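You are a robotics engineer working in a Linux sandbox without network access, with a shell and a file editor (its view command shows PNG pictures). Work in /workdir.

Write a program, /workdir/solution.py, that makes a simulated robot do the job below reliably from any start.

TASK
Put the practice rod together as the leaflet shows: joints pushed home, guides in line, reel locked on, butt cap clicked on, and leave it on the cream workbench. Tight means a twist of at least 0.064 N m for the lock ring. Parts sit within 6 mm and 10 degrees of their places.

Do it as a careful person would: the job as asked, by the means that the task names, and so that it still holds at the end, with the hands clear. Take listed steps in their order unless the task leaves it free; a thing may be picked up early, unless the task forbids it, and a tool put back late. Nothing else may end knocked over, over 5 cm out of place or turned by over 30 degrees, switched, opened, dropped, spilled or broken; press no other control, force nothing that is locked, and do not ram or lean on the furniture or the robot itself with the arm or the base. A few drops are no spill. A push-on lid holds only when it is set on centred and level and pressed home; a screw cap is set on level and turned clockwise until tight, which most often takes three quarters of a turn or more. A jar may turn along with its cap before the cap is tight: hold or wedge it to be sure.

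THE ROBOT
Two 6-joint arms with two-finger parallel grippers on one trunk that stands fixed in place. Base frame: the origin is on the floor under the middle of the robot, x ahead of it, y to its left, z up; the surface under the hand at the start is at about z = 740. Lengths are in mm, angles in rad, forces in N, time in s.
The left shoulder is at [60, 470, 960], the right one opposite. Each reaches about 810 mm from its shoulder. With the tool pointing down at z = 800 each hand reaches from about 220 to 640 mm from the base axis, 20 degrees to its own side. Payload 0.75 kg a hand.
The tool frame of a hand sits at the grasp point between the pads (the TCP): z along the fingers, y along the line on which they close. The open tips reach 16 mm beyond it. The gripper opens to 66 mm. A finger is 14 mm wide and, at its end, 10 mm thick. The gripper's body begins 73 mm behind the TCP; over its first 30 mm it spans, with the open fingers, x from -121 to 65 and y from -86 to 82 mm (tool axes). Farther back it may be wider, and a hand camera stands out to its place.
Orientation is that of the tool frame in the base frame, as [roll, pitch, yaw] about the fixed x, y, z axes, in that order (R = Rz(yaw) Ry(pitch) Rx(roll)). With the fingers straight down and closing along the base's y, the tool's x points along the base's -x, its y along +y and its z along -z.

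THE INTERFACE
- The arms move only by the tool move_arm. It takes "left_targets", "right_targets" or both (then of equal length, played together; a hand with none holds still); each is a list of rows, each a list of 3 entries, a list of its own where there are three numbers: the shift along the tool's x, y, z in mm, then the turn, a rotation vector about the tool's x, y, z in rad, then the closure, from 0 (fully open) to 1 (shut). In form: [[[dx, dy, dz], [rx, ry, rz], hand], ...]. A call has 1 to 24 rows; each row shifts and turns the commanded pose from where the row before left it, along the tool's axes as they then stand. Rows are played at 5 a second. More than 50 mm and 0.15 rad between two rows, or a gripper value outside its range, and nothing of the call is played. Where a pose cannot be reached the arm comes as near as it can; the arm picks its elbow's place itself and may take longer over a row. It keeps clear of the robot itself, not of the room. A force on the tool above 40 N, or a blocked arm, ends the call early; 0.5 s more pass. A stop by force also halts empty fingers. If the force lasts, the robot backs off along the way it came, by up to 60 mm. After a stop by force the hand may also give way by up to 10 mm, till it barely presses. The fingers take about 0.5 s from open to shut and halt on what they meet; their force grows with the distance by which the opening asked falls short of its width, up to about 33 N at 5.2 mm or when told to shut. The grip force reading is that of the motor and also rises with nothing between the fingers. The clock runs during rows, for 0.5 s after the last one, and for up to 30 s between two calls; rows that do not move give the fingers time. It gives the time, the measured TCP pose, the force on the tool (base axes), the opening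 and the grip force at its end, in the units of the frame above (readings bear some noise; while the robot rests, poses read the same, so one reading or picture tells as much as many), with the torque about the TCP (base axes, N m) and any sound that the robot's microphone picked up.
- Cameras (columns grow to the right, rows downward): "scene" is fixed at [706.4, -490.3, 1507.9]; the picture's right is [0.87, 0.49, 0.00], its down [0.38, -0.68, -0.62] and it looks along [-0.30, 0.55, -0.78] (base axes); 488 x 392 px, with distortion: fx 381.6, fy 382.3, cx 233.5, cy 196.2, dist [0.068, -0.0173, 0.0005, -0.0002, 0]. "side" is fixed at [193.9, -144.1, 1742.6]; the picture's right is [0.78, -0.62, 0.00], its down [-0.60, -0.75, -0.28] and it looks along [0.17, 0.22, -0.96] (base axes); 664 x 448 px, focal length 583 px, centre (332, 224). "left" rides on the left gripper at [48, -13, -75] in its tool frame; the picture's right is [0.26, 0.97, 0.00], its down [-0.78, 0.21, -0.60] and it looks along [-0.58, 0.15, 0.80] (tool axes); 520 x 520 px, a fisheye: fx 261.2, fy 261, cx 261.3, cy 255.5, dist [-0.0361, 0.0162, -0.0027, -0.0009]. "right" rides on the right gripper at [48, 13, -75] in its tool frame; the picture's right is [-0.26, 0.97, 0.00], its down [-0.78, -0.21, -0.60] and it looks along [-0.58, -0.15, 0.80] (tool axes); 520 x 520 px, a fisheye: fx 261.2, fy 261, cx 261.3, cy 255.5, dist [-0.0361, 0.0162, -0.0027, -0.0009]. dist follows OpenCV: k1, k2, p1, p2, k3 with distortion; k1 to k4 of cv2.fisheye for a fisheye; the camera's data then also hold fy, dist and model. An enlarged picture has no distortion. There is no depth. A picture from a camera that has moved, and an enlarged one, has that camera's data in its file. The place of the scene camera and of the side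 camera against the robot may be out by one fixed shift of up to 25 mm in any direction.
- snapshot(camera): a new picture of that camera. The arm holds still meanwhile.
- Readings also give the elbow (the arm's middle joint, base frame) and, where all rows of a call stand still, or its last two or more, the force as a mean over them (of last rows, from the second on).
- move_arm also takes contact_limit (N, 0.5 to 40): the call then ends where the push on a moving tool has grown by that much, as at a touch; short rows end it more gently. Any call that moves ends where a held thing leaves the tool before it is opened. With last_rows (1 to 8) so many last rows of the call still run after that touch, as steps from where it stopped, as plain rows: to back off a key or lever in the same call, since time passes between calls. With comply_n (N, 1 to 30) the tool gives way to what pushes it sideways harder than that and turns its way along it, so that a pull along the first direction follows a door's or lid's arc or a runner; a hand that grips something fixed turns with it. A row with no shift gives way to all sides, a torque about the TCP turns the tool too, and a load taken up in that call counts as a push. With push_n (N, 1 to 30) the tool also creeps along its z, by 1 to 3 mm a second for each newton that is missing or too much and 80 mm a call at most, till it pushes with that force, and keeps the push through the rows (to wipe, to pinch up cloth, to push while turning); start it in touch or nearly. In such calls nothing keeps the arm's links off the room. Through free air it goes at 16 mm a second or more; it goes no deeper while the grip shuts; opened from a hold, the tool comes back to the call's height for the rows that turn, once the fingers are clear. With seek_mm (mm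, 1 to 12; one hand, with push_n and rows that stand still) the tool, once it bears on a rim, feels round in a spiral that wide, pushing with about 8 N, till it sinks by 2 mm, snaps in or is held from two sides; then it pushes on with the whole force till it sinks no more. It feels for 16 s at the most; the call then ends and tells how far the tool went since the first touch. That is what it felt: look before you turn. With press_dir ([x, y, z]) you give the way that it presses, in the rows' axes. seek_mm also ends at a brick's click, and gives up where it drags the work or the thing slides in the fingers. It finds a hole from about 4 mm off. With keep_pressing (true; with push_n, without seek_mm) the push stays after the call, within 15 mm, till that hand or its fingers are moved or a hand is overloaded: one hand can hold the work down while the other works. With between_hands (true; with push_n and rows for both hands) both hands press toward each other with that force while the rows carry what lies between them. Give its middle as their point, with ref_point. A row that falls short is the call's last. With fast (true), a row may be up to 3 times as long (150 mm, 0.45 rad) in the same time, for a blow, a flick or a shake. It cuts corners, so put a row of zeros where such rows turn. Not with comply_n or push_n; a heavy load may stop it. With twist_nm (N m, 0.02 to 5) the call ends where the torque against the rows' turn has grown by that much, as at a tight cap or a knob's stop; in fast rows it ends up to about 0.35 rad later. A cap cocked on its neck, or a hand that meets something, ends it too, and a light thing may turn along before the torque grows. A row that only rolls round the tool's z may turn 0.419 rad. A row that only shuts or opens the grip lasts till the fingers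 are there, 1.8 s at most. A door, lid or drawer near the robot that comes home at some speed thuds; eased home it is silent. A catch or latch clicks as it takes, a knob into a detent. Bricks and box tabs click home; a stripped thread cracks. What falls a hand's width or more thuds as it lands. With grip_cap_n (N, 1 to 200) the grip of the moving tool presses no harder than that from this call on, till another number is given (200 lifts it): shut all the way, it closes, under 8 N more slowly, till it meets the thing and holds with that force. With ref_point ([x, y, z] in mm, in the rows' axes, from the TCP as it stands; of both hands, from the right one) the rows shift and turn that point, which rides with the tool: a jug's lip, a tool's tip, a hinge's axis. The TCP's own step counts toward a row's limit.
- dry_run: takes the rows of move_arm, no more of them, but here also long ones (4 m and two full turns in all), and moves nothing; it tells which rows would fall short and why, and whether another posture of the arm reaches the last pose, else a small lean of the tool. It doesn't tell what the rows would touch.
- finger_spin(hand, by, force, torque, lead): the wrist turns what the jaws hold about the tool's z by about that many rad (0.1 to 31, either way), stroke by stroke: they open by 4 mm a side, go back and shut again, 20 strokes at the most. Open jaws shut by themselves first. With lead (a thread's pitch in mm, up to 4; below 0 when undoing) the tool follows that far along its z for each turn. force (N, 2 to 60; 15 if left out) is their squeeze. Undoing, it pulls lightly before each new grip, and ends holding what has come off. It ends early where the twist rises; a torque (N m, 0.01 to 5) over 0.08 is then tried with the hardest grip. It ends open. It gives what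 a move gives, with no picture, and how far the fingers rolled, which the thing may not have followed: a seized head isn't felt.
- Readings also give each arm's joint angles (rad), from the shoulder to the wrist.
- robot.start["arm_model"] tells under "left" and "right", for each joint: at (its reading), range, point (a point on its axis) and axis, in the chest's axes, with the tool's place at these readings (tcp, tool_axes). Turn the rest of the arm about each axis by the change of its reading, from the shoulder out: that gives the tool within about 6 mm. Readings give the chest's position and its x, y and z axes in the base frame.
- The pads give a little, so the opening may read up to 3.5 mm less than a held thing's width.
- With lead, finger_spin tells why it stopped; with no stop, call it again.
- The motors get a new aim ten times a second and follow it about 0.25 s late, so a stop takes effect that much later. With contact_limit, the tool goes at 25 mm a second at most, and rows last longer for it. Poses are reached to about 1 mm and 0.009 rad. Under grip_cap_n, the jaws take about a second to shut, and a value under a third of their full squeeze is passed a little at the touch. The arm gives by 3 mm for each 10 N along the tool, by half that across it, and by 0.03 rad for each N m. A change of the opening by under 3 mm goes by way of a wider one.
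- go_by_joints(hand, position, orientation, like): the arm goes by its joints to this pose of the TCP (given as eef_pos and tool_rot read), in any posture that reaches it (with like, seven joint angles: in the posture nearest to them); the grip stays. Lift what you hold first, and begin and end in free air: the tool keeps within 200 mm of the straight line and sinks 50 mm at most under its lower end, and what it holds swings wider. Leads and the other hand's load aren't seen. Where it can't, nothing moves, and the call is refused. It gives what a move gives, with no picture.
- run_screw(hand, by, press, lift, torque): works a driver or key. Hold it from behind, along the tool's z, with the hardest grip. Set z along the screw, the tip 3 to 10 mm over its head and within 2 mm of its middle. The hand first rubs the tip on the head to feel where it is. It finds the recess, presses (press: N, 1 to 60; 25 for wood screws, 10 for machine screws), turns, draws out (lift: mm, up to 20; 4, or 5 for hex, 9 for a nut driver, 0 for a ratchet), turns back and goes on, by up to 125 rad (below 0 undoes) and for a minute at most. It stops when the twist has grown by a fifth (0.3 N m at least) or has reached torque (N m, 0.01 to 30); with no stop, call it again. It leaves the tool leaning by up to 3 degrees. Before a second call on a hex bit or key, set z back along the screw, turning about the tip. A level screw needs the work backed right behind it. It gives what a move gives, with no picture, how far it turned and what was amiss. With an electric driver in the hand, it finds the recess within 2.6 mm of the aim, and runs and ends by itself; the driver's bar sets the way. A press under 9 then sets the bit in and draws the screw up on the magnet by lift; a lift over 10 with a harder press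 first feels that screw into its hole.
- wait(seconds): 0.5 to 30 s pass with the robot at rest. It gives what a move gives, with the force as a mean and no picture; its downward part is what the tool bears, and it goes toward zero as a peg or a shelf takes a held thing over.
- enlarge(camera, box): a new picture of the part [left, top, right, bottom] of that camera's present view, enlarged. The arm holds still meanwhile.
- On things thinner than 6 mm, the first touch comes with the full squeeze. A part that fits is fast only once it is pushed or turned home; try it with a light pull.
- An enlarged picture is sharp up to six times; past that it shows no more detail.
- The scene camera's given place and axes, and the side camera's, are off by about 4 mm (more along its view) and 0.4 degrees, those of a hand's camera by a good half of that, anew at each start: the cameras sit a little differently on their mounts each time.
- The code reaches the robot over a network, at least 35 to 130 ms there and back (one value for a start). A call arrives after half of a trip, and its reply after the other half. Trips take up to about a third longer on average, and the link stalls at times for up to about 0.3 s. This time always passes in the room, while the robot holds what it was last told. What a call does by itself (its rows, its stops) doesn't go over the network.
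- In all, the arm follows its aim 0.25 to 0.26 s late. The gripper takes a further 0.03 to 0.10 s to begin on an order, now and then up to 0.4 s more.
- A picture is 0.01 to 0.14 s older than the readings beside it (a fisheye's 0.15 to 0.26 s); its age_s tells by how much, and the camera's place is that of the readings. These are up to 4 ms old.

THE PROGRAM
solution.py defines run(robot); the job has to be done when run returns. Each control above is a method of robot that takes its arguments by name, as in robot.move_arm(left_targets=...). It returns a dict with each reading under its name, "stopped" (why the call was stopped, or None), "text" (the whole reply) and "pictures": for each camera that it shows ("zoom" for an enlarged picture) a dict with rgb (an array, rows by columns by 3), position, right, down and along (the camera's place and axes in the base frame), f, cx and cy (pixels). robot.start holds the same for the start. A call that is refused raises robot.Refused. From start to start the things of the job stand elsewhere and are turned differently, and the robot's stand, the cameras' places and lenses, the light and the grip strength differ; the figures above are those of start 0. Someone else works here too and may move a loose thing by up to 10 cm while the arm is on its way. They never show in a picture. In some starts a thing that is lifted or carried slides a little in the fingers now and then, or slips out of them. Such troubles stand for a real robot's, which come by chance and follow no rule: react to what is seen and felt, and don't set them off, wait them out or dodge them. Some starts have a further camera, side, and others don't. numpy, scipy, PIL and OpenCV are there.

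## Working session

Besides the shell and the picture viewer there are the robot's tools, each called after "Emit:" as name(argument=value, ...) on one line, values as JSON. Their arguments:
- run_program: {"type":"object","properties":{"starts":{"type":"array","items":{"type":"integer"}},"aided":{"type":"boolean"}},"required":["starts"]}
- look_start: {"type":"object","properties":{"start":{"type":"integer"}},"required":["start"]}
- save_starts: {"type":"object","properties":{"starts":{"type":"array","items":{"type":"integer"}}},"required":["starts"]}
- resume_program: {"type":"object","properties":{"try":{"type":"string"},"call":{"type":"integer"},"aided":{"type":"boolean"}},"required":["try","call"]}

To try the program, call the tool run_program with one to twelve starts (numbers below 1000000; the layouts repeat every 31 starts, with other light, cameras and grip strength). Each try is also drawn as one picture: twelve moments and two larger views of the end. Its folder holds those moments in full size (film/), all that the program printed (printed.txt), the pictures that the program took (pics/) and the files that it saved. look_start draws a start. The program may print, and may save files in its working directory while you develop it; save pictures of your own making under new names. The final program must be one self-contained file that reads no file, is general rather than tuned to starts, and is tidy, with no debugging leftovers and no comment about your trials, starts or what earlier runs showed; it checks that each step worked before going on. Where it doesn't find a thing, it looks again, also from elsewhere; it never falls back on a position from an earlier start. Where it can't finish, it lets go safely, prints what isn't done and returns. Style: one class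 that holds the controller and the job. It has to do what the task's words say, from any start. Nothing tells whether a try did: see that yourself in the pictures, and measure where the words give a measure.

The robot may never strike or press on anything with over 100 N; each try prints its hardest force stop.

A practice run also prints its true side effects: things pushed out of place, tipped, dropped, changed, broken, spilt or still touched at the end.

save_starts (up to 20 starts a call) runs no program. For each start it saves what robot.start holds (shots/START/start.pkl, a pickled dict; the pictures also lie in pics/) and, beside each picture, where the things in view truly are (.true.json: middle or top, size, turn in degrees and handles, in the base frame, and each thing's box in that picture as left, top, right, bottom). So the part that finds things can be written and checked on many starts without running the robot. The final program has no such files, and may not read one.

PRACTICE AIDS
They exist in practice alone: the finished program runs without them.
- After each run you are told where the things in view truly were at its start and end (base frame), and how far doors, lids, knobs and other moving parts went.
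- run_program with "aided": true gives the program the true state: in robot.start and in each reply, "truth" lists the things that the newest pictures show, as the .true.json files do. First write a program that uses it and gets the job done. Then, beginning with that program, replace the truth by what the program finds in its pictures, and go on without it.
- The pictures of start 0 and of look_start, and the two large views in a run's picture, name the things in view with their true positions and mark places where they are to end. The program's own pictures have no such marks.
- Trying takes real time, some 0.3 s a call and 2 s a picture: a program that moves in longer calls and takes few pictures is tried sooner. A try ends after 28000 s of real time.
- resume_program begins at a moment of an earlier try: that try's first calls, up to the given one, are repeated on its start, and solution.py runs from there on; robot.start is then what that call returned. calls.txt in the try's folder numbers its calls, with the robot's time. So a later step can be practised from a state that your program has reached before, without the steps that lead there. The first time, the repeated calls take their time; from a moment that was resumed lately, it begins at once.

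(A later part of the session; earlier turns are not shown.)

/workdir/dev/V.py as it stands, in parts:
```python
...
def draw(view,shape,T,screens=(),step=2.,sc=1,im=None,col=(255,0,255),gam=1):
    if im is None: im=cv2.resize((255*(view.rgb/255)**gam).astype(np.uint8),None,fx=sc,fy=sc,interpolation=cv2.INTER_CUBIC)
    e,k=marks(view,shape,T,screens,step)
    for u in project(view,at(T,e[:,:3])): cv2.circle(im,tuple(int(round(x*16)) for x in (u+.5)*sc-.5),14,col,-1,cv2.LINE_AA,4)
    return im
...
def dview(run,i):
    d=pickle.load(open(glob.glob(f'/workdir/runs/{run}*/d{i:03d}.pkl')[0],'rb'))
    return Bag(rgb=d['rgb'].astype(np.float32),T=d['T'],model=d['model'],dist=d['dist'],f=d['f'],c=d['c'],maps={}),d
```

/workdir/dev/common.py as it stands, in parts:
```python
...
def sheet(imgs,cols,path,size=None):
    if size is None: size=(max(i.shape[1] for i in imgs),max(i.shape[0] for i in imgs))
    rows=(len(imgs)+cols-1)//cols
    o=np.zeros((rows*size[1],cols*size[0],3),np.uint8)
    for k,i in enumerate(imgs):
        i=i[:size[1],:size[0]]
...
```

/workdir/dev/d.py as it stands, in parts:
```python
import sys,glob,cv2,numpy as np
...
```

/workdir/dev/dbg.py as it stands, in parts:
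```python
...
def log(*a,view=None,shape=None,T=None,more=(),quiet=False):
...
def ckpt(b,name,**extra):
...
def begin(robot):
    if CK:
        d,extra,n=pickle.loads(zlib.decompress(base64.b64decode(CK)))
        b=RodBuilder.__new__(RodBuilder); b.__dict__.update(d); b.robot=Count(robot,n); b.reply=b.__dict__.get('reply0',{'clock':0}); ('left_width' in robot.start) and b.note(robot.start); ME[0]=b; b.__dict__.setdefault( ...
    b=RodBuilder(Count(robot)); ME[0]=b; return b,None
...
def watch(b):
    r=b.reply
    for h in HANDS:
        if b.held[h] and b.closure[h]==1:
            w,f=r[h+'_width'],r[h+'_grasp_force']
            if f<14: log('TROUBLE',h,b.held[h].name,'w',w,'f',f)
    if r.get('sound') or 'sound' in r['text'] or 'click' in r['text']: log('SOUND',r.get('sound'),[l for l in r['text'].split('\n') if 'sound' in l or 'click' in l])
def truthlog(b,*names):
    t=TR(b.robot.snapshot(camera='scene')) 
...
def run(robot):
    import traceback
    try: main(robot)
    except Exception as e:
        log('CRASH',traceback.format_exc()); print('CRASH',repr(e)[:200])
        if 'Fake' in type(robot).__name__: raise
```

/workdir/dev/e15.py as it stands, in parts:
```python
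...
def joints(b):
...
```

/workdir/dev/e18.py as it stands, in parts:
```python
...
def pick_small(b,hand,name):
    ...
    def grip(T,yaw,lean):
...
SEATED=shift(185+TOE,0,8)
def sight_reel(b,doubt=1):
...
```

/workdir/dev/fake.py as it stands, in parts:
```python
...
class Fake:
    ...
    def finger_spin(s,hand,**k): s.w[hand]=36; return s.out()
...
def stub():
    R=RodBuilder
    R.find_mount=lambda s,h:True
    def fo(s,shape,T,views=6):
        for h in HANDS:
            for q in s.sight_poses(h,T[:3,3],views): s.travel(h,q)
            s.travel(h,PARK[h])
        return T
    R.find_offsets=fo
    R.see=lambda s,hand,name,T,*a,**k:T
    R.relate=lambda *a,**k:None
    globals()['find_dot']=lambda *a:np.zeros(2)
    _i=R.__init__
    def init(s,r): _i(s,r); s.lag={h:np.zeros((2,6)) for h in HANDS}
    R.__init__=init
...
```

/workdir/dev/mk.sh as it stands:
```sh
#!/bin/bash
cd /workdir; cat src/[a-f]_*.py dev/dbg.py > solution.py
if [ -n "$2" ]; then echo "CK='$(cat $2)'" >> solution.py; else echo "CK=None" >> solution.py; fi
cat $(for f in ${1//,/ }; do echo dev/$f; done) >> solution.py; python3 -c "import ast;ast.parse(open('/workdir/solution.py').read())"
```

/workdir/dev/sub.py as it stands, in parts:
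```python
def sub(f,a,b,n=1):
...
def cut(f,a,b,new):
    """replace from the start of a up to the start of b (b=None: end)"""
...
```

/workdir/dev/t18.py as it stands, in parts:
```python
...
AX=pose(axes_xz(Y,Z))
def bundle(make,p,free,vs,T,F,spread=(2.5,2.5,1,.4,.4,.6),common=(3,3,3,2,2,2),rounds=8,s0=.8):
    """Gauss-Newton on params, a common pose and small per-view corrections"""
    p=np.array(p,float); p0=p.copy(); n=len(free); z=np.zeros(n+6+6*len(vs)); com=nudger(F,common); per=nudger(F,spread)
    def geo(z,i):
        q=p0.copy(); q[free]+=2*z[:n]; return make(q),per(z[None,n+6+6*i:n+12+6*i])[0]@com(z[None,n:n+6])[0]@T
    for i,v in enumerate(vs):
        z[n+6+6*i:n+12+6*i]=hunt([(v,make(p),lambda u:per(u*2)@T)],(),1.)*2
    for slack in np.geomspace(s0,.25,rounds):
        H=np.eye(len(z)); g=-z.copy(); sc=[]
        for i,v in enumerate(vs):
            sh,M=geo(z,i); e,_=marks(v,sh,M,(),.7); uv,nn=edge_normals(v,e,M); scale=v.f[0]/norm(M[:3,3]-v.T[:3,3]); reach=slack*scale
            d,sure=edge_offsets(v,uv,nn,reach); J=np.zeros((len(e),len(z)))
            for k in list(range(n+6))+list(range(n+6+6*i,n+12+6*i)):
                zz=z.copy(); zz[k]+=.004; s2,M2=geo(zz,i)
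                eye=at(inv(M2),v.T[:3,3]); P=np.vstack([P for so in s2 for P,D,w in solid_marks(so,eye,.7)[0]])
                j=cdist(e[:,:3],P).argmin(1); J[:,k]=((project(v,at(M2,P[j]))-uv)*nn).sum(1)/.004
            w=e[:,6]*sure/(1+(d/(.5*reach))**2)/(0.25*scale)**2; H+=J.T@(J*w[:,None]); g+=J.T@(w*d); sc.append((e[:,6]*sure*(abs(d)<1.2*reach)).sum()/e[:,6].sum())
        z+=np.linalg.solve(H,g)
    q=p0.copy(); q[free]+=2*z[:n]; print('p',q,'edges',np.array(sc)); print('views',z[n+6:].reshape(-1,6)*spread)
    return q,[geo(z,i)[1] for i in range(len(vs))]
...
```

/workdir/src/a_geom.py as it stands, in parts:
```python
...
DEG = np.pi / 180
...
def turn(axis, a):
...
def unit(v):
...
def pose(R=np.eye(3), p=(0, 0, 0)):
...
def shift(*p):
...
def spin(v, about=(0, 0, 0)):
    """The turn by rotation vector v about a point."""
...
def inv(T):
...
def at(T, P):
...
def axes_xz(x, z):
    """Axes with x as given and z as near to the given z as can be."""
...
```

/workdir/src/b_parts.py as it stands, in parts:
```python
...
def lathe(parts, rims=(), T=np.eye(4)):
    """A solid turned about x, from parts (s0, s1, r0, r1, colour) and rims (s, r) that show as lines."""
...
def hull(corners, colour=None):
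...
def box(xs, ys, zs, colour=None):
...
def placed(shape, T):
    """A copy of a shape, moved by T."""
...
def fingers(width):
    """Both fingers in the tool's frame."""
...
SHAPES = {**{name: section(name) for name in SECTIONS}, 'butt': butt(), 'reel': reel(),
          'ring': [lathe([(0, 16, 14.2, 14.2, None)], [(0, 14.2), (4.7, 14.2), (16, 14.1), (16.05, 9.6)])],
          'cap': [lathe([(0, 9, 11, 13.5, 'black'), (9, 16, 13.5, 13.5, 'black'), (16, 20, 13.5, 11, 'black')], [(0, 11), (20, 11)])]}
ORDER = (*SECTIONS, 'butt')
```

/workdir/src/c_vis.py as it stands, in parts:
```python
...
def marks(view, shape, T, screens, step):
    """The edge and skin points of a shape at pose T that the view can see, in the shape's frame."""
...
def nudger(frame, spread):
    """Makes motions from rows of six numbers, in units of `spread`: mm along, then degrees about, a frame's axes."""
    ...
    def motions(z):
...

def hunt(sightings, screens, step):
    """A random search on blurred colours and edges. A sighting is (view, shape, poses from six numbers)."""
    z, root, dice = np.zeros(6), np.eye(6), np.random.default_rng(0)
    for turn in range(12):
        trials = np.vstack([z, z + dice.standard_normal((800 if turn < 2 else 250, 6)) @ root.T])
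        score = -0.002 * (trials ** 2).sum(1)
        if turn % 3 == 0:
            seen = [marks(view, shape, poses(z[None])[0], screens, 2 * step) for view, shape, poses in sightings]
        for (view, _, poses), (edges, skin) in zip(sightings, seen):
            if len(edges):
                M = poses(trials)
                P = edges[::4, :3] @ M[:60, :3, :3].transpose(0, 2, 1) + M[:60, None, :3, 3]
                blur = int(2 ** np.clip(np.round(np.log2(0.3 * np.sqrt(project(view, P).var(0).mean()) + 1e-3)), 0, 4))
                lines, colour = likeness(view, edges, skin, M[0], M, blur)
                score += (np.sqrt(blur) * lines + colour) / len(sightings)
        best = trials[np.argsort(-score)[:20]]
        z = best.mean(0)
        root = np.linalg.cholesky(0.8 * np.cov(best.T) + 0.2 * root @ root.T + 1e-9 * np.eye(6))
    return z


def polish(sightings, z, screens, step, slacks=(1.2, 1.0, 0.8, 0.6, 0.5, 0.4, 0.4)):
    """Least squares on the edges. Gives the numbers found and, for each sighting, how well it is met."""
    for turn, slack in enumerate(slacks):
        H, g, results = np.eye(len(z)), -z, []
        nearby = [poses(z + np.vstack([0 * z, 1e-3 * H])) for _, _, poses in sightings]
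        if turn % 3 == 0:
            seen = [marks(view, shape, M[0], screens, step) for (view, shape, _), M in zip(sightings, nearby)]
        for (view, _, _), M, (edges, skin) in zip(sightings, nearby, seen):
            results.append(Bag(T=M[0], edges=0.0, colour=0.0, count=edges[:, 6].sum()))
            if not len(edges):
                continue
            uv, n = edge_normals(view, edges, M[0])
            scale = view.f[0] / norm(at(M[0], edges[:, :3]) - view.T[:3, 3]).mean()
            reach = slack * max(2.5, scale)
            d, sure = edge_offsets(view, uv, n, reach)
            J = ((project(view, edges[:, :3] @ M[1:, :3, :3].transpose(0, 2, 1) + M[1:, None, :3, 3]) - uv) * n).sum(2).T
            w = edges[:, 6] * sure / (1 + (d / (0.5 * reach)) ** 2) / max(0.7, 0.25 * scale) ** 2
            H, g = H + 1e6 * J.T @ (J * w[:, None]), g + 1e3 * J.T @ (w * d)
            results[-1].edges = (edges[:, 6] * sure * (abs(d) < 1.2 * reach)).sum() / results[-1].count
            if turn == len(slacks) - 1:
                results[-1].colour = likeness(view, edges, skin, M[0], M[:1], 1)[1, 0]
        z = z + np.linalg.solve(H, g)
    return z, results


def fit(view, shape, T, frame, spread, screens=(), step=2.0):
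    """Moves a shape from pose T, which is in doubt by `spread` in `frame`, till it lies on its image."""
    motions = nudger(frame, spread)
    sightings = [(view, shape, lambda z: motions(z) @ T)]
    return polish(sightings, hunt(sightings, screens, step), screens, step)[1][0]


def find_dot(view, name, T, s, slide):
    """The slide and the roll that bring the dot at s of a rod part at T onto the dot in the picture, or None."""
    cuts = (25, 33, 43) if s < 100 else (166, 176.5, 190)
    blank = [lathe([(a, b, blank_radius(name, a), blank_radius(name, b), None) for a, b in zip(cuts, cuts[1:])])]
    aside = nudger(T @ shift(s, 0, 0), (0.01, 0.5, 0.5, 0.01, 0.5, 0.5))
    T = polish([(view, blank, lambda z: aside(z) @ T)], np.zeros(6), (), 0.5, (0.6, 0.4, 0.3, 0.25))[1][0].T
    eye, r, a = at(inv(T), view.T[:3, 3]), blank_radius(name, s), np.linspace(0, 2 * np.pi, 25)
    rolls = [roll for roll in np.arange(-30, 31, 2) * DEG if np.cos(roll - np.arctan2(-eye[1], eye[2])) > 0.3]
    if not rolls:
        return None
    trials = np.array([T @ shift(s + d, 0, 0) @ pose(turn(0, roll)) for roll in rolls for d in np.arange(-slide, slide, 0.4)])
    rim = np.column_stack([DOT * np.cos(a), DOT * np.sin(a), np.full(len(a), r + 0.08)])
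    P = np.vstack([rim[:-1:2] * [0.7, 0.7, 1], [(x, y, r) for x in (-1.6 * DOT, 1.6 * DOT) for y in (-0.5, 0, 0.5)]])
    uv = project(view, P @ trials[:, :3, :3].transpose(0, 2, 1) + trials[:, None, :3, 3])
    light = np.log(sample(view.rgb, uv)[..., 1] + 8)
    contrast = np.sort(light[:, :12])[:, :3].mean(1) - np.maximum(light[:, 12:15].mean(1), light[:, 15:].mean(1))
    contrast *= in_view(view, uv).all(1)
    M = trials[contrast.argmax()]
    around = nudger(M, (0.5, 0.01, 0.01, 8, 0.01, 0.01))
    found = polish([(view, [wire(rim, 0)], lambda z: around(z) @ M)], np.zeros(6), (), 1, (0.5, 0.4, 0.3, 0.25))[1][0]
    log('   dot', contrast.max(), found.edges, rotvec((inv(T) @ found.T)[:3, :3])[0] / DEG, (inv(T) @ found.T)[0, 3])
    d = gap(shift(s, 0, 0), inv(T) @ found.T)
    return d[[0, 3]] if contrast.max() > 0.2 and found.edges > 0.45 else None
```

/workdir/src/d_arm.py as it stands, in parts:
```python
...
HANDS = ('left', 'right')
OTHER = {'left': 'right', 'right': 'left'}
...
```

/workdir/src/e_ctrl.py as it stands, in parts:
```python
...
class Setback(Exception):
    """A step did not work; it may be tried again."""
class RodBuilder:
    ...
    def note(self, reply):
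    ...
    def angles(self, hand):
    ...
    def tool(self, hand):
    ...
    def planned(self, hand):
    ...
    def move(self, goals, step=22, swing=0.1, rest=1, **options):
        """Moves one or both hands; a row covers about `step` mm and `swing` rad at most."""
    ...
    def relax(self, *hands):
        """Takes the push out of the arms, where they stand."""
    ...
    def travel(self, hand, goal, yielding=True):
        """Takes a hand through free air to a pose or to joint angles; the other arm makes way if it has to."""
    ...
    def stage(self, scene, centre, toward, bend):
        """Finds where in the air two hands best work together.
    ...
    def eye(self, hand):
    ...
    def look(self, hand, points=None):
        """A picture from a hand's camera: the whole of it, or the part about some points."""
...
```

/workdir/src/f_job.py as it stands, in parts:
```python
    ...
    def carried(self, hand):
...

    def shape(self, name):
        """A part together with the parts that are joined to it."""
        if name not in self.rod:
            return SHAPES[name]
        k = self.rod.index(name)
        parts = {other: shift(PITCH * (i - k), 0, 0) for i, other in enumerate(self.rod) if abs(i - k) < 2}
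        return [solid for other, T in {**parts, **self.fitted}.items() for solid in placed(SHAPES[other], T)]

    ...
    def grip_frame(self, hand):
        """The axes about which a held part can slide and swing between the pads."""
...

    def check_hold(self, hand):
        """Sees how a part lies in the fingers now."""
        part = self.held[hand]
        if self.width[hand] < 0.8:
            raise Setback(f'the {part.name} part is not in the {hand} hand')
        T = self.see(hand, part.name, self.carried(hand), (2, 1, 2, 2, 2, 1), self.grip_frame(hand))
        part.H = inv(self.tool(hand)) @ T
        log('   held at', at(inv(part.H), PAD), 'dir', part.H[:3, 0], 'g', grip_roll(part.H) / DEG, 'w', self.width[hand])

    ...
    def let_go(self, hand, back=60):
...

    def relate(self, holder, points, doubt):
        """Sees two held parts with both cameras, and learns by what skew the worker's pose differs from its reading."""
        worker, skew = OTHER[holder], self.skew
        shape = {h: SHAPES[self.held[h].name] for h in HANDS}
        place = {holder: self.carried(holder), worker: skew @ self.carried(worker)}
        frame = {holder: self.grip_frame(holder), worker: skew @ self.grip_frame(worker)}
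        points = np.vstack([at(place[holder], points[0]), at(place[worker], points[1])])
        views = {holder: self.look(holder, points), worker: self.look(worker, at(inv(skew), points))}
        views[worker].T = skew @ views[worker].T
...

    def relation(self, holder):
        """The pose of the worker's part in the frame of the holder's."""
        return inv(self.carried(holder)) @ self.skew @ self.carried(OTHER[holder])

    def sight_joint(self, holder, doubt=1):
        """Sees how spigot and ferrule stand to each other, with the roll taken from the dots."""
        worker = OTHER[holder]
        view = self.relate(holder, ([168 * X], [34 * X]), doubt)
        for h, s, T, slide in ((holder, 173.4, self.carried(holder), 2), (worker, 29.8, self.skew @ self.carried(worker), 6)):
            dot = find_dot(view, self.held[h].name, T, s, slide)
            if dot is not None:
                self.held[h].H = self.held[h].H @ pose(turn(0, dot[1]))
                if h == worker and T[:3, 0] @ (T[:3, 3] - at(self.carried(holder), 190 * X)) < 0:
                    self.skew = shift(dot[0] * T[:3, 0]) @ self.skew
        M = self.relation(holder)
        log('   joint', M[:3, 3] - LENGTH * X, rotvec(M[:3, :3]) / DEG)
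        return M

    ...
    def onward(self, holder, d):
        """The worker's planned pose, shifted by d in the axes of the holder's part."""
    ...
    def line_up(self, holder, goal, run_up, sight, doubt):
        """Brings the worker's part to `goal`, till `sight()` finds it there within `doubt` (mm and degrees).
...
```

View /workdir/v/s1.png

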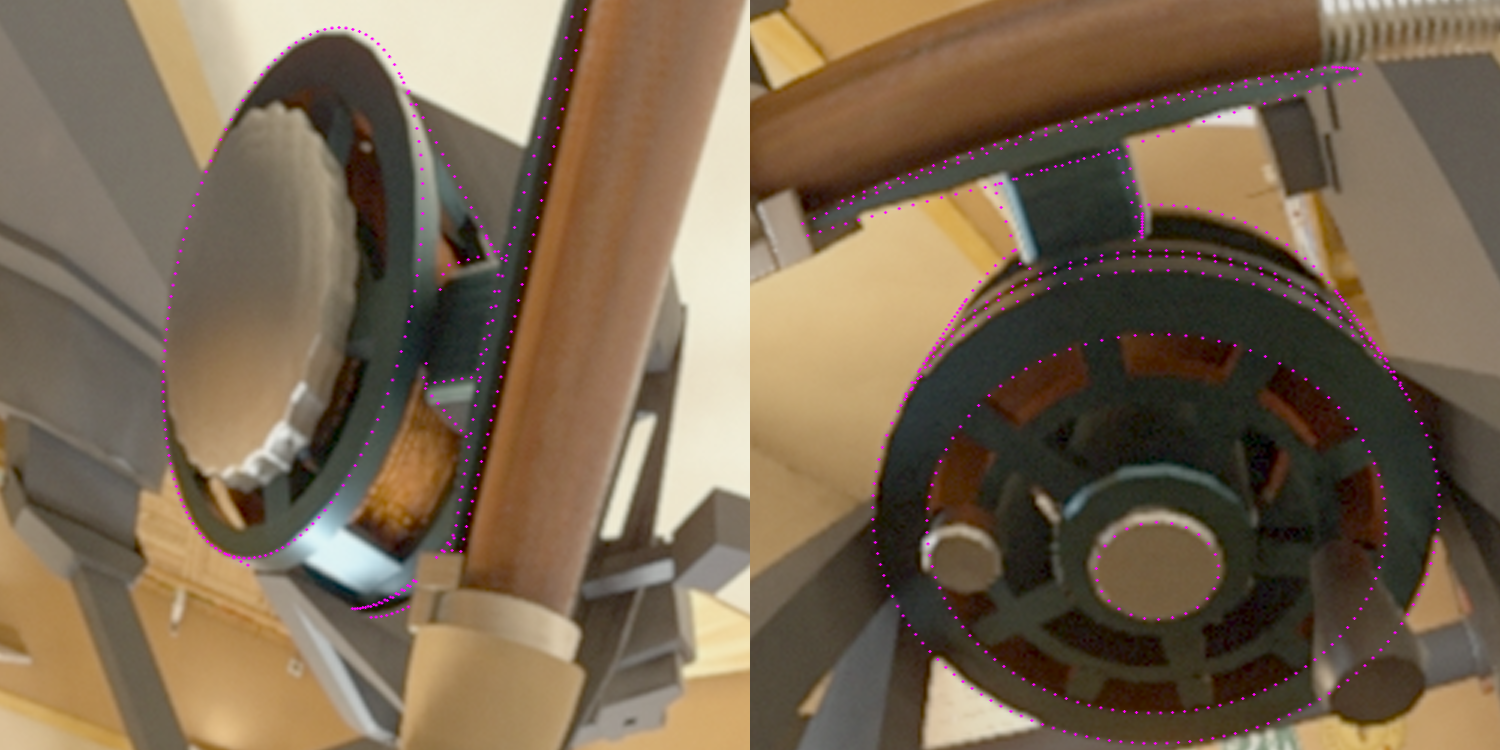

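```bash
cd /workdir/dev
python3 - <<'E'
from sub import *
f='src/c_vis.py'
sub(f,'''def hunt(sightings, screens, step):
    """A random search on blurred colours and edges. A sighting is (view, shape, poses from six numbers)."""''','''def hunt(sightings, step):
    """A random search on blurred colours and edges.

    A sighting holds a view, a shape, its poses as a function of the numbers sought, and what may screen it.
    """''')
sub(f,"seen = [marks(view, shape, poses(z[None])[0], screens, 2 * step) for view, shape, poses in sightings]","seen = [marks(view, shape, poses(z[None])[0], screens, 2 * step) for view, shape, poses, screens in sightings]")
sub(f,"for (view, _, poses), (edges, skin) in zip(sightings, seen):","for (view, _, poses, _), (edges, skin) in zip(sightings, seen):")
sub(f,"def polish(sightings, z, screens, step,","def polish(sightings, z, step,")
sub(f,"for _, _, poses in sightings]","for _, _, poses, _ in sightings]")
sub(f,"for (view, shape, _), M in zip(sightings, nearby)]","for (view, shape, _, screens), M in zip(sightings, nearby)]")
sub(f,"for (view, _, _), M, (edges, skin) in","for (view, *_), M, (edges, skin) in")
sub(f,"""    sightings = [(view, shape, lambda z: motions(z) @ T)]
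    return polish(sightings, hunt(sightings, screens, step), screens, step)[1][0]""","""    sightings = [(view, shape, lambda z: motions(z) @ T, screens)]
    return polish(sightings, hunt(sightings, step), step)[1][0]""")
sub(f,"lambda z: aside(z) @ T)], np.zeros(6), (), 0.5,","lambda z: aside(z) @ T, ())], np.zeros(6), 0.5,")
sub(f,"lambda z: around(z) @ M)], np.zeros(6), (), 1,","lambda z: around(z) @ M, ())], np.zeros(6), 1,")
sub('dev/t18.py',"hunt([(v,make(p),lambda u:per(u*2)@T)],(),1.)","hunt([(v,make(p),lambda u:per(u*2)@T,())],1.)")
cut('src/f_job.py',"    def relate(self","    def relation(self",'''    def relate(self, holder, points, doubt, eyes=HANDS):
        """Sees two held parts together, and learns by what skew the worker's pose differs from its reading."""
        worker = OTHER[holder]
        skew = {holder: np.eye(4), worker: self.skew}
        shape = {h: self.shape(self.held[h].name, 0) for h in HANDS}
        place = {h: skew[h] @ self.carried(h) for h in HANDS}
        frame = {h: skew[h] @ self.grip_frame(h) for h in HANDS}
        points = np.vstack([at(place[holder], points[0]), at(place[worker], points[1])])
        views = {h: self.look(h, at(inv(skew[h]), points)) for h in eyes}
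        for h in eyes:
            views[h].T = skew[h] @ views[h].T
        hands = [(skew[h] @ self.tool(h), fingers(self.width[h])) for h in HANDS]
        screens = {h: hands + [(place[OTHER[h]], shape[OTHER[h]])] for h in HANDS}
        slide = {h: nudger(frame[h], np.multiply(self.play_in_grip(h), h in eyes)) for h in HANDS}

        def sighting(eye, h):
            def poses(z):
                z = np.pad(z, ((0, 0), (0, 18 - z.shape[1])))
                M = slide[h](z[:, 6:12] if h == holder else z[:, 12:]) @ T[h]
                return M if h == eye else arm(z[:, :6]) @ M if h == worker else np.linalg.inv(arm(z[:, :6])) @ M

            return views[eye], shape[h], poses, screens[h]

        for wider in (1, 3):
            T = {**place, **{h: fit(views[h], shape[h], place[h], frame[h], 0.7 * wider * self.play_in_grip(h), screens[h], 1.2).T
                             for h in eyes}}
            arm = nudger(shift(points.mean(0)), np.array([1, 1, 1, 0.4, 0.4, 0.4]) * doubt * wider)
            own, other = [sighting(h, h) for h in eyes], [sighting(h, OTHER[h]) for h in eyes]
            z, found = polish(own + other, np.r_[hunt(other, 1.2), np.zeros(12)], 1.2)
            log('relate', np.array([f.edges for f in found]), [int(f.count) for f in found])
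            for i, h in enumerate(eyes): log(view=views[h], shape=shape[h], T=found[i].T, more=[(shape[OTHER[h]], found[i + len(eyes)].T)])
            met = [f.edges * (f.count > 8) for f in found]
            if min(met) > 0.4 and np.mean(met) > 0.62:
                for h, f in zip(eyes, found):
                    self.held[h].H = inv(skew[h] @ self.tool(h)) @ f.T
                self.skew = arm(z[None, :6])[0] @ self.skew
                return views
        raise Setback('the two parts are not seen together')

''')
f='src/f_job.py'
sub(f,"view = self.relate(holder, ([168 * X], [34 * X]), doubt)","view = self.relate(holder, ([168 * X], [34 * X]), doubt)[holder]")
sub(f,'''    def shape(self, name):
        """A part together with the parts that are joined to it."""''','''    def shape(self, name, neighbours=1):
        """A part together with its neighbours in the rod, and with what is fitted to it."""''')
sub(f,"if abs(i - k) < 2}","if abs(i - k) <= neighbours}")
sub(f,"    def check_hold",'''    def play_in_grip(self, hand):
        """By how much a held part usually shifts and turns along the axes of the grip."""
        return np.array((1, 0.4, 1.5, 0.1, 2, 0.5) if self.held[hand].name in ORDER else (1, 0.4, 1, 0.7, 1.5, 0.7))

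    def check_hold''')
sub('dev/dbg.py',"if r.get('sound') or 'sound' in r['text'] or 'click' in r['text']: log('SOUND',r.get('sound'),[l for l in r['text'].split('\\n') if 'sound' in l or 'click' in l])","if 'heard' in r['text']: log('SOUND',r.get('heard'),[l for l in r['text'].split('\\n') if 'heard' in l])")
sub('dev/dbg.py',"b.__dict__.update(d);","b.__dict__.update(d); b.__dict__.setdefault('fitted',{});")
sub('dev/dbg.py',"print('CRASH',repr(e)[:200])","print('CRASH',repr(e)[:100])")
sub('dev/fake.py',"R.relate=lambda *a,**k:None","R.relate=lambda *a,**k:{h:None for h in HANDS}")
E
cat > e20.py <<'E'
def coaxial(M,s): return pose(axes_xz(X,M[:3,2]),s*X)
def sight_end(b,doubt=1):
    b.relate('left',([235*X,277*X],[(x,y,z) for x in(0,18) for y in(-14,14) for z in(-14,14)]),doubt,['right']); M=b.relation('left')
    log('   end',M[:3,3],'dir',M[1:3,0]/DEG); return M
def to_end(b):
    a,w=b.held['left'],b.held['right']
    def scene(u):
        R=pose(turn(0,2*u)); return {'left':[inv(a.H)],'right':[shift(325,0,0)@R@inv(w.H),shift(238,0,0)@R@inv(w.H)]},0
    W,u=b.stage(scene,230,unit([0,-1,-.3]),{'right':1,'left':-1}); R=pose(turn(0,2*u)); log('W',W[:3].ravel())
    b.travel('left',W@inv(a.H)); b.check_hold('left')
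    b.travel('right',b.carried('left')@shift(325,0,0)@R@inv(w.H),False); b.check_hold('right'); b.skew=np.eye(4)
    b.move({'right':b.carried('left')@shift(300,0,0)@R@inv(w.H)},step=8)
    return sight_end(b,4)
def main(robot):
    b,k=begin(robot)
    b.relax('left','right'); sight_reel(b,1.5)
    for h in HANDS:
        B=b.carried('left') if h=='left' else inv(b.skew)@b.carried('left')
        for P in ([(185,0,0),(215,0,20)],[(215,0,0),(250,0,20)],[(185,0,20),(247,0,82),(216,-18,50),(216,18,50)]):
            v=b.look(h,at(B,P)); log('zoom',h,view=v,T=B)
    b.let_go('right',50); b.fitted['reel']=shift(.8,0,0)@SEATED
    for k in range(2):
        B=inv(b.skew)@b.carried('left'); log('free',view=b.look('right',at(B,[(180,0,0),(250,0,82),(250,0,0),(180,0,82)])),T=B)
        log('free',view=b.look('right',at(B,[(185,0,0),(247,0,20)])),T=B)
        if not k: b.move({'right':spin(B[:3,0]*-.6,at(B,[216,0,20]))@b.planned('right')})
    ckpt(b,'reelon')
    pick_small(b,'right','ring'); ckpt(b,'ringup')
    M=to_end(b); ckpt(b,'nearring')
    b.line_up('left',coaxial(M,283),13*X,lambda:sight_end(b),(4,.8,.8,99,2,2)); ckpt(b,'linedring')
    for i in range(6):
        b.move({'right':b.onward('left',-7*X)},step=4); sight_end(b,1.5); ckpt(b,'ring%d'%i)
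E
./mk.sh e15.py,e18.py,e20.py runs/024_start4/ck_on_134.b64
```

```text
(no output)
```

Emit:
resume_program(try="024_start4", call=134, aided=true)

```text
start 4: the program ran to its end; ended at 230 s after 13 calls; force stops 0; side effects: practice butt is still touched; picture: runs/025_start4/film.png
truly, at the start (base frame, mm): cream workbench top [525.0, 30.0, 740.0], turned -90.0 degrees; red-banded rod section middle [401.0, 310.0, 764.0], turned -95.0 degrees; yellow-banded rod section middle [340.0, 316.0, 764.0], turned 80.0 degrees; green-banded rod section middle [467.0, 298.0, 765.0], turned -98.0 degrees; blue-banded rod section middle [370.0, 312.0, 758.0], turned -8.0 degrees; white-banded rod section middle [445.0, 301.0, 766.0], turned 83.0 degrees; cork-gripped butt section middle [551.0, -153.0, 766.0], turned -94.0 degrees; small fly reel middle [382.0, -2.0, 758.0], turned -177.0 degrees; lock ring middle [411.0, -102.0, 748.0], turned -175.0 degrees; butt cap middle [335.0, -197.0, 750.0], turned 73.0 degrees; blue small fly reel spool middle [378.0, -7.0, 775.0], turned to 0.0 degrees (shut 0.0, open 360.0); blue small fly reel drag knob middle [377.0, -6.0, 743.0], turned to 0.0 degrees (shut 0.0, open 300.0); section rest middle [404.0, 307.0, 754.0], turned -98.0 degrees; grip rest middle [552.0, -143.0, 752.0], turned -94.0 degrees
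truly, at the end (base frame, mm): cream workbench top [525.0, 30.0, 740.0], turned -90.0 degrees; red-banded rod section middle [401.0, 310.0, 764.0], turned -95.0 degrees; yellow-banded rod section middle [340.0, 316.0, 764.0], turned 80.0 degrees; green-banded rod section middle [467.0, 298.0, 765.0], turned -98.0 degrees; blue-banded rod section middle [370.0, 312.0, 758.0], turned -8.0 degrees; white-banded rod section middle [445.0, 301.0, 766.0], turned 83.0 degrees; cork-gripped butt section middle [421.0, 8.0, 1023.0], turned 129.0 degrees; small fly reel middle [377.0, -25.0, 950.0], turned 128.0 degrees; lock ring middle [411.0, -102.0, 748.0], turned -175.0 degrees; butt cap middle [335.0, -197.0, 750.0], turned 73.0 degrees; blue small fly reel spool middle [382.0, -42.0, 949.0], turned to 0.5 degrees (shut 0.0, open 360.0); blue small fly reel drag knob middle [363.0, -17.0, 951.0], turned to 0.0 degrees (shut 0.0, open 300.0); grip rest middle [550.0, -144.0, 752.0], turned -94.0 degrees; leaflet middle [727.0, 46.0, 873.0], turned -82.0 degrees; section rest middle [404.0, 307.0, 754.0], turned -98.0 degrees
truly, parts that move: blue small fly reel spool turns from 0 (shut) to 360 (open) degrees: 0 at the start, 0 to 0 on the way, 0 at the end; blue small fly reel drag knob turns from 0 (shut) to 300 (open) degrees: 0 at the start, 0 to 0 on the way, 0 at the end; blue small fly reel spool turns from 0 (shut) to 360 (open) degrees: 0.5 at the start, 0.5 to 0.5 on the way, 0.5 at the end; blue small fly reel drag knob turns from 0 (shut) to 300 (open) degrees: 0 at the start, 0 to 0 on the way, 0 at the end; blue small fly reel spool turns from 0 (shut) to 360 (open) degrees: 0.5 at the start, 0.5 to 0.5 on the way, 0.5 at the end; blue small fly reel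 drag knob turns from 0 (shut) to 300 (open) degrees: 0 at the start, 0 to 0 on the way, 0 at the end; blue small fly reel spool turns from 0 (shut) to 360 (open) degrees: 0.5 at the start, 0.5 to 0.5 on the way, 0.5 at the end; blue small fly reel drag knob turns from 0 (shut) to 300 (open) degrees: 0 at the start, 0 to 0 on the way, 0 at the end
CRASH Setback('the right hand cannot reach [416. -69. 947.]')
```

```bash
cd /workdir/dev && sed -i "s/B\[:3,0\]\*-.6,at(B,\[216,0,20\]))@b.planned('right')})/B[:3,1]*0,at(B,[216,0,20]))@shift(B[:3,2]*-50)@b.planned('right')})/" e20.py && ./mk.sh e15.py,e18.py,e20.py runs/024_start4/ck_on_134.b64
```

```text
(no output)
```

Emit:
resume_program(try="024_start4", call=134)

```text
start 4: the program ran to its end; ended at 291 s after 58 calls; force stops 0; side effects: practice butt is still touched; practice ring is still touched; picture: runs/026_start4/film.png
truly, at the start (base frame, mm): cream workbench top [525.0, 30.0, 740.0], turned -90.0 degrees; red-banded rod section middle [401.0, 310.0, 764.0], turned -95.0 degrees; yellow-banded rod section middle [340.0, 316.0, 764.0], turned 80.0 degrees; green-banded rod section middle [467.0, 298.0, 765.0], turned -98.0 degrees; blue-banded rod section middle [370.0, 312.0, 758.0], turned -8.0 degrees; white-banded rod section middle [445.0, 301.0, 766.0], turned 83.0 degrees; cork-gripped butt section middle [551.0, -153.0, 766.0], turned -94.0 degrees; small fly reel middle [382.0, -2.0, 758.0], turned -177.0 degrees; lock ring middle [411.0, -102.0, 748.0], turned -175.0 degrees; butt cap middle [335.0, -197.0, 750.0], turned 73.0 degrees; blue small fly reel spool middle [378.0, -7.0, 775.0], turned to 0.0 degrees (shut 0.0, open 360.0); blue small fly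 reel drag knob middle [377.0, -6.0, 743.0], turned to 0.0 degrees (shut 0.0, open 300.0); section rest middle [404.0, 307.0, 754.0], turned -98.0 degrees; grip rest middle [552.0, -143.0, 752.0], turned -94.0 degrees
truly, at the end (base frame, mm): cream workbench top [525.0, 30.0, 740.0], turned -90.0 degrees; red-banded rod section middle [401.0, 310.0, 764.0], turned -95.0 degrees; yellow-banded rod section middle [340.0, 316.0, 764.0], turned 80.0 degrees; green-banded rod section middle [467.0, 298.0, 765.0], turned -98.0 degrees; blue-banded rod section middle [370.0, 312.0, 758.0], turned -8.0 degrees; white-banded rod section middle [445.0, 301.0, 766.0], turned 83.0 degrees; cork-gripped butt section middle [436.0, 118.0, 999.0], turned -171.0 degrees; small fly reel middle [453.0, 31.0, 1019.0], turned -171.0 degrees; lock ring middle [448.0, 4.0, 964.0], turned -2.0 degrees; butt cap middle [335.0, -197.0, 750.0], turned 73.0 degrees; blue small fly reel drag knob middle [439.0, 27.0, 1027.0], turned to 0.0 degrees (shut 0.0, open 300.0); blue small fly reel spool middle [471.0, 30.0, 1023.0], turned to 0.7 degrees (shut 0.0, open 360.0); grip rest middle [550.0, -144.0, 752.0], turned -94.0 degrees; leaflet middle [727.0, 46.0, 873.0], turned -82.0 degrees; section rest middle [404.0, 307.0, 754.0], turned -98.0 degrees
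truly, parts that move: blue small fly reel spool turns from 0 (shut) to 360 (open) degrees: 0 at the start, 0 to 0 on the way, 0 at the end; blue small fly reel drag knob turns from 0 (shut) to 300 (open) degrees: 0 at the start, 0 to 0 on the way, 0 at the end; blue small fly reel spool turns from 0 (shut) to 360 (open) degrees: 0.5 at the start, 0.5 to 0.5 on the way, 0.5 at the end; blue small fly reel drag knob turns from 0 (shut) to 300 (open) degrees: 0 at the start, 0 to 0 on the way, 0 at the end; blue small fly reel spool turns from 0 (shut) to 360 (open) degrees: 0.5 at the start, 0.5 to 0.5 on the way, 0.5 at the end; blue small fly reel drag knob turns from 0 (shut) to 300 (open) degrees: 0 at the start, 0 to 0 on the way, 0 at the end; blue small fly reel spool turns from 0 (shut) to 360 (open) degrees: 0.5 at the start, 0.5 to 0.5 on the way, 0.5 at the end; blue small fly reel spool turns from 0 (shut) to 360 (open) degrees: 0.5 at the start, 0.5 to 0.5 on the way, 0.5 at the end
```

```bash
cd /workdir && grep -v "travel\|zoom\|free\|CKPT" runs/026_start4/log.txt | sed 's/  */ /g' | cut -c1-170; cd dev; python3 d.py 026 4 .75 3-12
```

```text
 224.3 relate [0.86 0.62 0.64 0.84] [342, 592, 255, 328]
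 224.3 reel [ 1.12 0.97 0.57 1.09 0.09 -0.1 ]
 231.9 grip [0. 0.]
 231.9 making way for right
 241.4 [13] see right ring 0.92 0.00 103 [-9.08 -1.56 -0.83 -0.15 -0.14 -0. ]
 243.7 [14] see right ring 0.85 0.00 120 [ 0.24 0.59 0.01 0.55 1.21 -0. ]
 243.7 off [ 0.88 -0.41 28.19]
 245.5 [15] see right ring 0.78 0.00 124 [-0.39 -0.41 -0.43 -0.06 0.32 0. ]
 245.5 before closing [-0.4 -1.09 4.77]
 247.3 shut right p [ 401.4 -102.78 758.03] lag [ 1.92 14.72 1.59 -8.61 -2.16 2.68] F [-2.3, -1.0, 5.2] w 27.70 33.30 
 250.2 [16] see right ring 0.90 0.00 120 [ 0.31 -0.25 0.1 -0.17 -0.2 -0.02]
 250.2 held at [14.58 -0.25 -4. ] dir [-0.02 -0. -1. ] g -2.67 w 27.70
 250.2 core [-0.7 -0.25 4.65]
 250.2 stage 1.61 [ 0.43 0.32 0.04 0.39 0.06 2.26 -2.08] [-0.99 0.55 2.09 -0.56 -1.6 -0.82] [0.45 0.79 1.67 2.01 1.57 1.82]
 250.2 W [ 0.08 0.98 0.18 413.76 -0.96 0.12 -0.26 243.08 -0.28 -0.16 0.95 1045.92]
 250.2 making way for left
 259.4 [17] see left butt 0.68 0.22 426 [ 0. -0.15 0.08 0.45 -0.71 -0.33]
 259.4 held at [142.7 -0.75 -0.88] dir [ 0.97 -0. 0.25] g -49.06 w 24.20
 267.9 [18] see right ring 0.78 0.00 119 [ 0.54 -0.74 -0.18 0.46 0.22 -0.59]
 267.9 held at [13.79 -0.13 -3.53] dir [-0.03 0. -1. ] g 5.22 w 27.60
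 269.9 relate [0.93 0.72] [198, 219]
 269.9 end [300.08 -1.56 -0.49] dir [0.38 0.95]
 273.0 relate [0.92 0.68] [199, 195]
 273.0 end [281.32 -1.61 -0.56] dir [-0.38 -0.45]
 276.1 relate [0.92 0.68] [199, 181]
 276.1 end [282.56 -0.99 0.23] dir [-0.47 0.07]
 279.2 relate [0.93 0.72] [198, 170]
 279.2 end [282.38 0.19 0.52] dir [-0.1 -0.2]
 280.9 relate [0.91 0.68] [199, 160]
 280.9 end [275.09 -0.48 -0.76] dir [-0.42 -0.16]
 282.8 relate [0.92 0.74] [198, 159]
 282.8 end [268.31 0.26 0.47] dir [-0.94 -0.55]
 284.8 relate [0.91 0.81] [199, 147]
 284.8 end [261.99 -0.03 0.85] dir [-0.78 -0.34]
 286.7 relate [0.92 0.77] [198, 191]
 286.7 end [256.68 -0.59 -0.07] dir [-0.58 0.08]
 288.6 relate [0.91 0.81] [179, 231]
 288.6 end [249.23 -0.96 -0.31] dir [-0.48 -0.11]
 290.4 relate [0.92 0.83] [186, 237]
 290.4 end [249.4 -0.92 -0.29] dir [-0.31 -0.07]
```

View /workdir/v/s1.png

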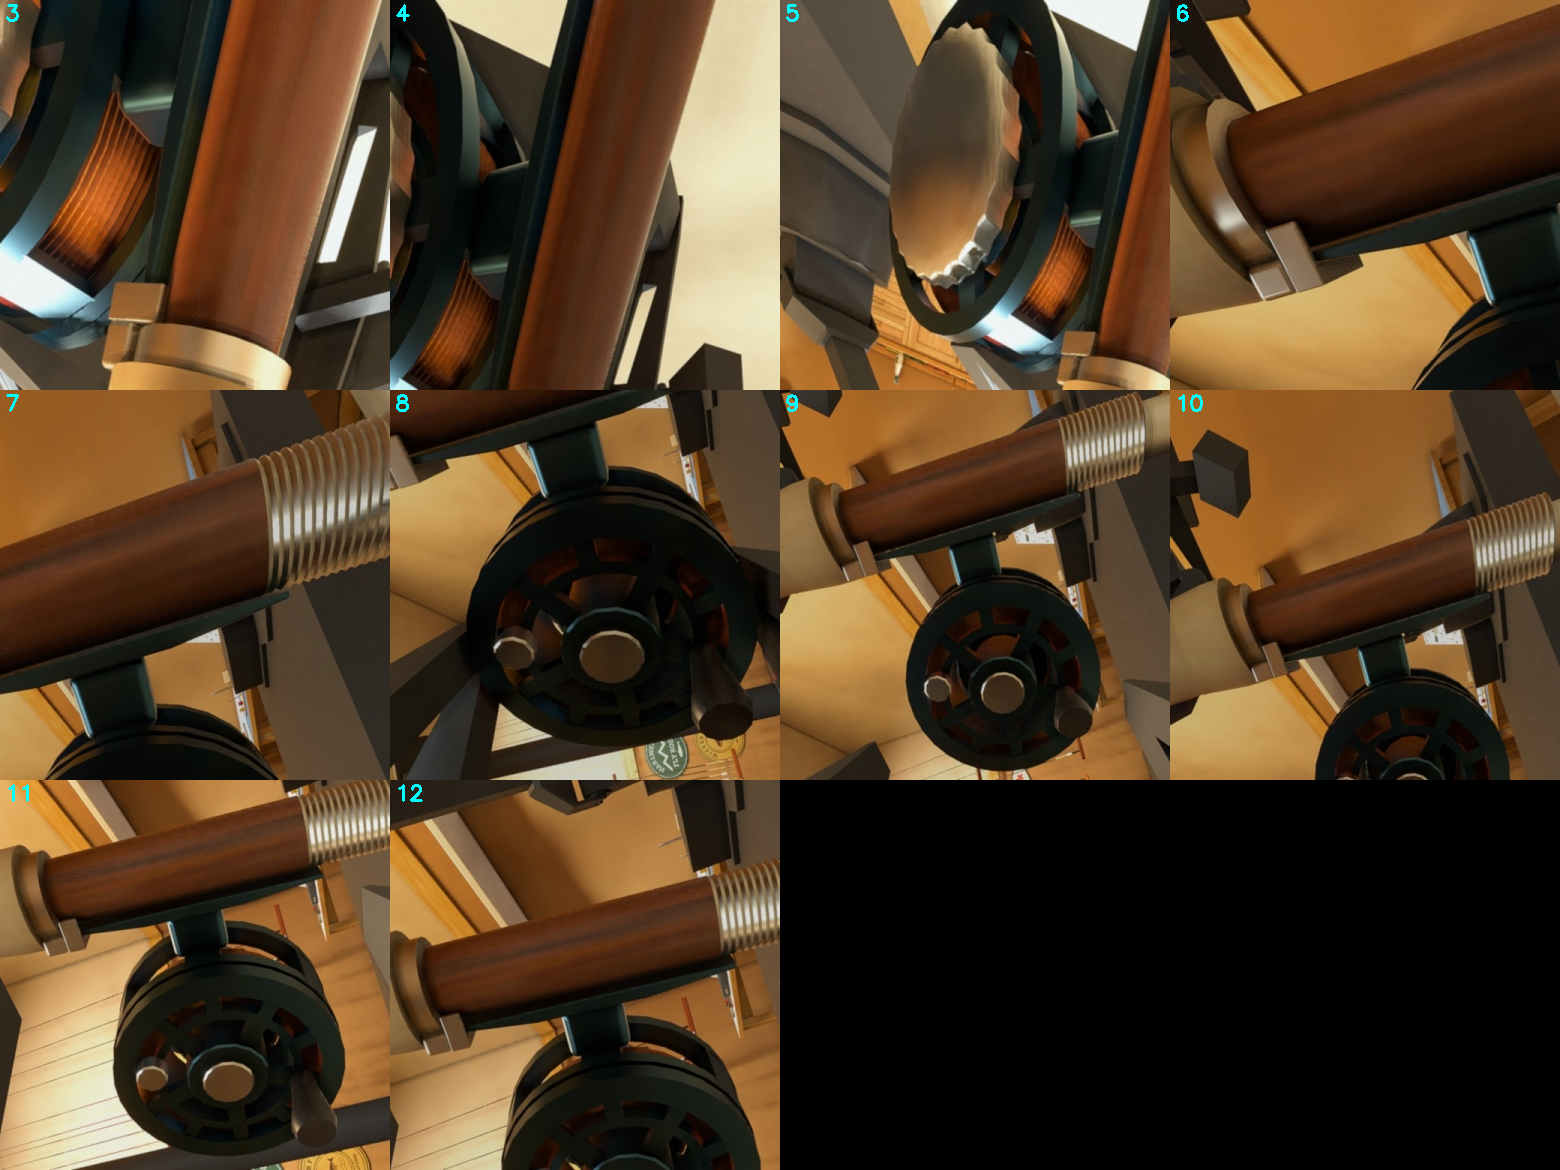

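```bash
cd /workdir/dev && cat > t24.py <<'E'
from t18 import *
def reelm(p):
    D,R,y0,y1,Rs,ys0,ys1,L,wf,t0,t1,l1,sw,sh,Ri,yh,rh,xs,rk,yk,Rb,zs,yf=p
    foot=hull([(k*x,yf+j*wf,z) for k in(-1,1) for j in(-1,1) for x,z in((L,0),(L,t0),(l1,t1))],'teal')
    return placed([lathe([(yk,y0-.6,rk,rk,None),(y0,y1,R,R,None),(y1,ys0,R-3,R-3,None),(ys0,ys1,Rs,Rs,'teal')],[(yk,rk),(y0-.05,Rb),(y0,R),(y1,R),(ys0,Rs),(ys1,Rs),(ys1+.05,Ri),(yh,rh)],shift(0,0,D)@AX),foot,box((-sw,sw),(yf-sh,yf+sh),(t1,D-R+0.5),'teal')],shift(xs,0,zs))
def both(p): return SHAPES['butt']+reelm(p)
p0=np.array([42.8,30.2,-12,12,30.1,13,18,31.3,6.15,1,4,6.5,6.3,5.5,24.2,21,6.2,217,20,-18,24,8.2,0])
vs=[];ims=[]
for i in (3,4,5,6,7,8,9,11):
    v,d=dview('026',i); B=d['fitT']; best=None; rng=np.random.default_rng(0)
    for k in range(5):
        f=fit(v,both(p0),shift(rng.normal(0,1.*(k>0),3))@B,B@shift(210,0,20),(1.5,1.5,1.5,1,.7,.7),step=1)
        if best is None or f.edges>best.edges: best=f
    v.T=inv(best.T)@v.T; vs.append(v)
import t18; t18.hunt=lambda *a:np.zeros(6)
p,Ts=bundle(both,p0,[k for k in range(23) if k!=22],vs,np.eye(4),shift(210,0,20),spread=(1,1,1,.7,.5,.5),common=(.01,)*6,rounds=9,s0=1.)
print(dict(zip('D,R,y0,y1,Rs,ys0,ys1,L,wf,t0,t1,l1,sw,sh,Ri,yh,rh,xs,rk,yk,Rb,zs,yf'.split(','),p.round(2).tolist())))
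sheet([cv2.resize(draw(v,both(p),M,step=1.,gam=.45),None,fx=.75,fy=.75,interpolation=cv2.INTER_AREA) for v,M in zip(vs,Ts)],4,'/workdir/v/s1.png')
E
(python3 t24.py > /tmp/t24.txt 2>&1 &) ; ls ../runs/026_start4/*.b64
cat > e21.py <<'E'
def spin_ring(b,by,**k):
    r=b.robot.finger_spin(hand='right',by=by,**k); b.note(r); log('spin',r['stopped'],[l for l in r['text'].split('\n') if not l.startswith(('left_','right_','chest','truth'))],b.joints['right'],b.width['right'])
    b.aim['right'],b.plan['right']=b.joints['right'],b.angles('right'); b.closure['right']=1-b.width['right']/66
def main(robot):
    b,k=begin(robot)
    for i in range(4):
        spin_ring(b,3.2,force=15,torque=0.12,lead=1.5)
        try: sight_end(b,2)
        except Setback: log('lost')
E
sed -i '/^def main/,$d' e20.py; ./mk.sh e15.py,e18.py,e20.py,e21.py runs/026_start4/ck_ring5_192.b64
```

```text
../runs/026_start4/ck_linedring_180.b64
../runs/026_start4/ck_nearring_171.b64
../runs/026_start4/ck_reelon_150.b64
../runs/026_start4/ck_ring0_182.b64
../runs/026_start4/ck_ring1_184.b64
../runs/026_start4/ck_ring2_186.b64
../runs/026_start4/ck_ring3_188.b64
../runs/026_start4/ck_ring4_190.b64
../runs/026_start4/ck_ring5_192.b64
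../runs/026_start4/ck_ringup_162.b64
```

Emit:
resume_program(try="026_start4", call=192)

```text
start 4: the program ran to its end; ended at 359 s after 8 calls; force stops 0; side effects: practice butt is still touched; picture: runs/027_start4/film.png
truly, at the start (base frame, mm): cream workbench top [525.0, 30.0, 740.0], turned -90.0 degrees; red-banded rod section middle [401.0, 310.0, 764.0], turned -95.0 degrees; yellow-banded rod section middle [340.0, 316.0, 764.0], turned 80.0 degrees; green-banded rod section middle [467.0, 298.0, 765.0], turned -98.0 degrees; blue-banded rod section middle [370.0, 312.0, 758.0], turned -8.0 degrees; white-banded rod section middle [445.0, 301.0, 766.0], turned 83.0 degrees; cork-gripped butt section middle [551.0, -153.0, 766.0], turned -94.0 degrees; small fly reel middle [382.0, -2.0, 758.0], turned -177.0 degrees; lock ring middle [411.0, -102.0, 748.0], turned -175.0 degrees; butt cap middle [335.0, -197.0, 750.0], turned 73.0 degrees; blue small fly reel spool middle [378.0, -7.0, 775.0], turned to 0.0 degrees (shut 0.0, open 360.0); blue small fly reel drag knob middle [377.0, -6.0, 743.0], turned to 0.0 degrees (shut 0.0, open 300.0); section rest middle [404.0, 307.0, 754.0], turned -98.0 degrees; grip rest middle [552.0, -143.0, 752.0], turned -94.0 degrees
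truly, at the end (base frame, mm): cream workbench top [525.0, 30.0, 740.0], turned -90.0 degrees; red-banded rod section middle [401.0, 310.0, 764.0], turned -95.0 degrees; yellow-banded rod section middle [340.0, 316.0, 764.0], turned 80.0 degrees; green-banded rod section middle [467.0, 298.0, 765.0], turned -98.0 degrees; blue-banded rod section middle [370.0, 312.0, 758.0], turned -8.0 degrees; white-banded rod section middle [445.0, 301.0, 766.0], turned 83.0 degrees; cork-gripped butt section middle [433.0, 113.0, 997.0], turned -171.0 degrees; small fly reel middle [449.0, 25.0, 1016.0], turned -172.0 degrees; lock ring middle [444.0, 0.0, 961.0], turned 161.0 degrees; butt cap middle [335.0, -197.0, 750.0], turned 73.0 degrees; blue small fly reel drag knob middle [435.0, 21.0, 1024.0], turned to 0.0 degrees (shut 0.0, open 300.0); blue small fly reel spool middle [467.0, 24.0, 1020.0], turned to 0.9 degrees (shut 0.0, open 360.0); grip rest middle [550.0, -144.0, 752.0], turned -94.0 degrees; leaflet middle [727.0, 46.0, 873.0], turned -82.0 degrees; section rest middle [404.0, 307.0, 754.0], turned -98.0 degrees
truly, parts that move: blue small fly reel spool turns from 0 (shut) to 360 (open) degrees: 0 at the start, 0 to 0 on the way, 0 at the end; blue small fly reel drag knob turns from 0 (shut) to 300 (open) degrees: 0 at the start, 0 to 0 on the way, 0 at the end; blue small fly reel spool turns from 0 (shut) to 360 (open) degrees: 0.5 at the start, 0.5 to 0.5 on the way, 0.5 at the end; blue small fly reel drag knob turns from 0 (shut) to 300 (open) degrees: 0 at the start, 0 to 0 on the way, 0 at the end; blue small fly reel spool turns from 0 (shut) to 360 (open) degrees: 0.5 at the start, 0.5 to 0.5 on the way, 0.5 at the end; blue small fly reel drag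 knob turns from 0 (shut) to 300 (open) degrees: 0 at the start, 0 to 0 on the way, 0 at the end; blue small fly reel spool turns from 0 (shut) to 360 (open) degrees: 0.5 at the start, 0.5 to 0.5 on the way, 0.5 at the end; blue small fly reel spool turns from 0 (shut) to 360 (open) degrees: 0.5 at the start, 0.5 to 0.5 on the way, 0.5 at the end
```

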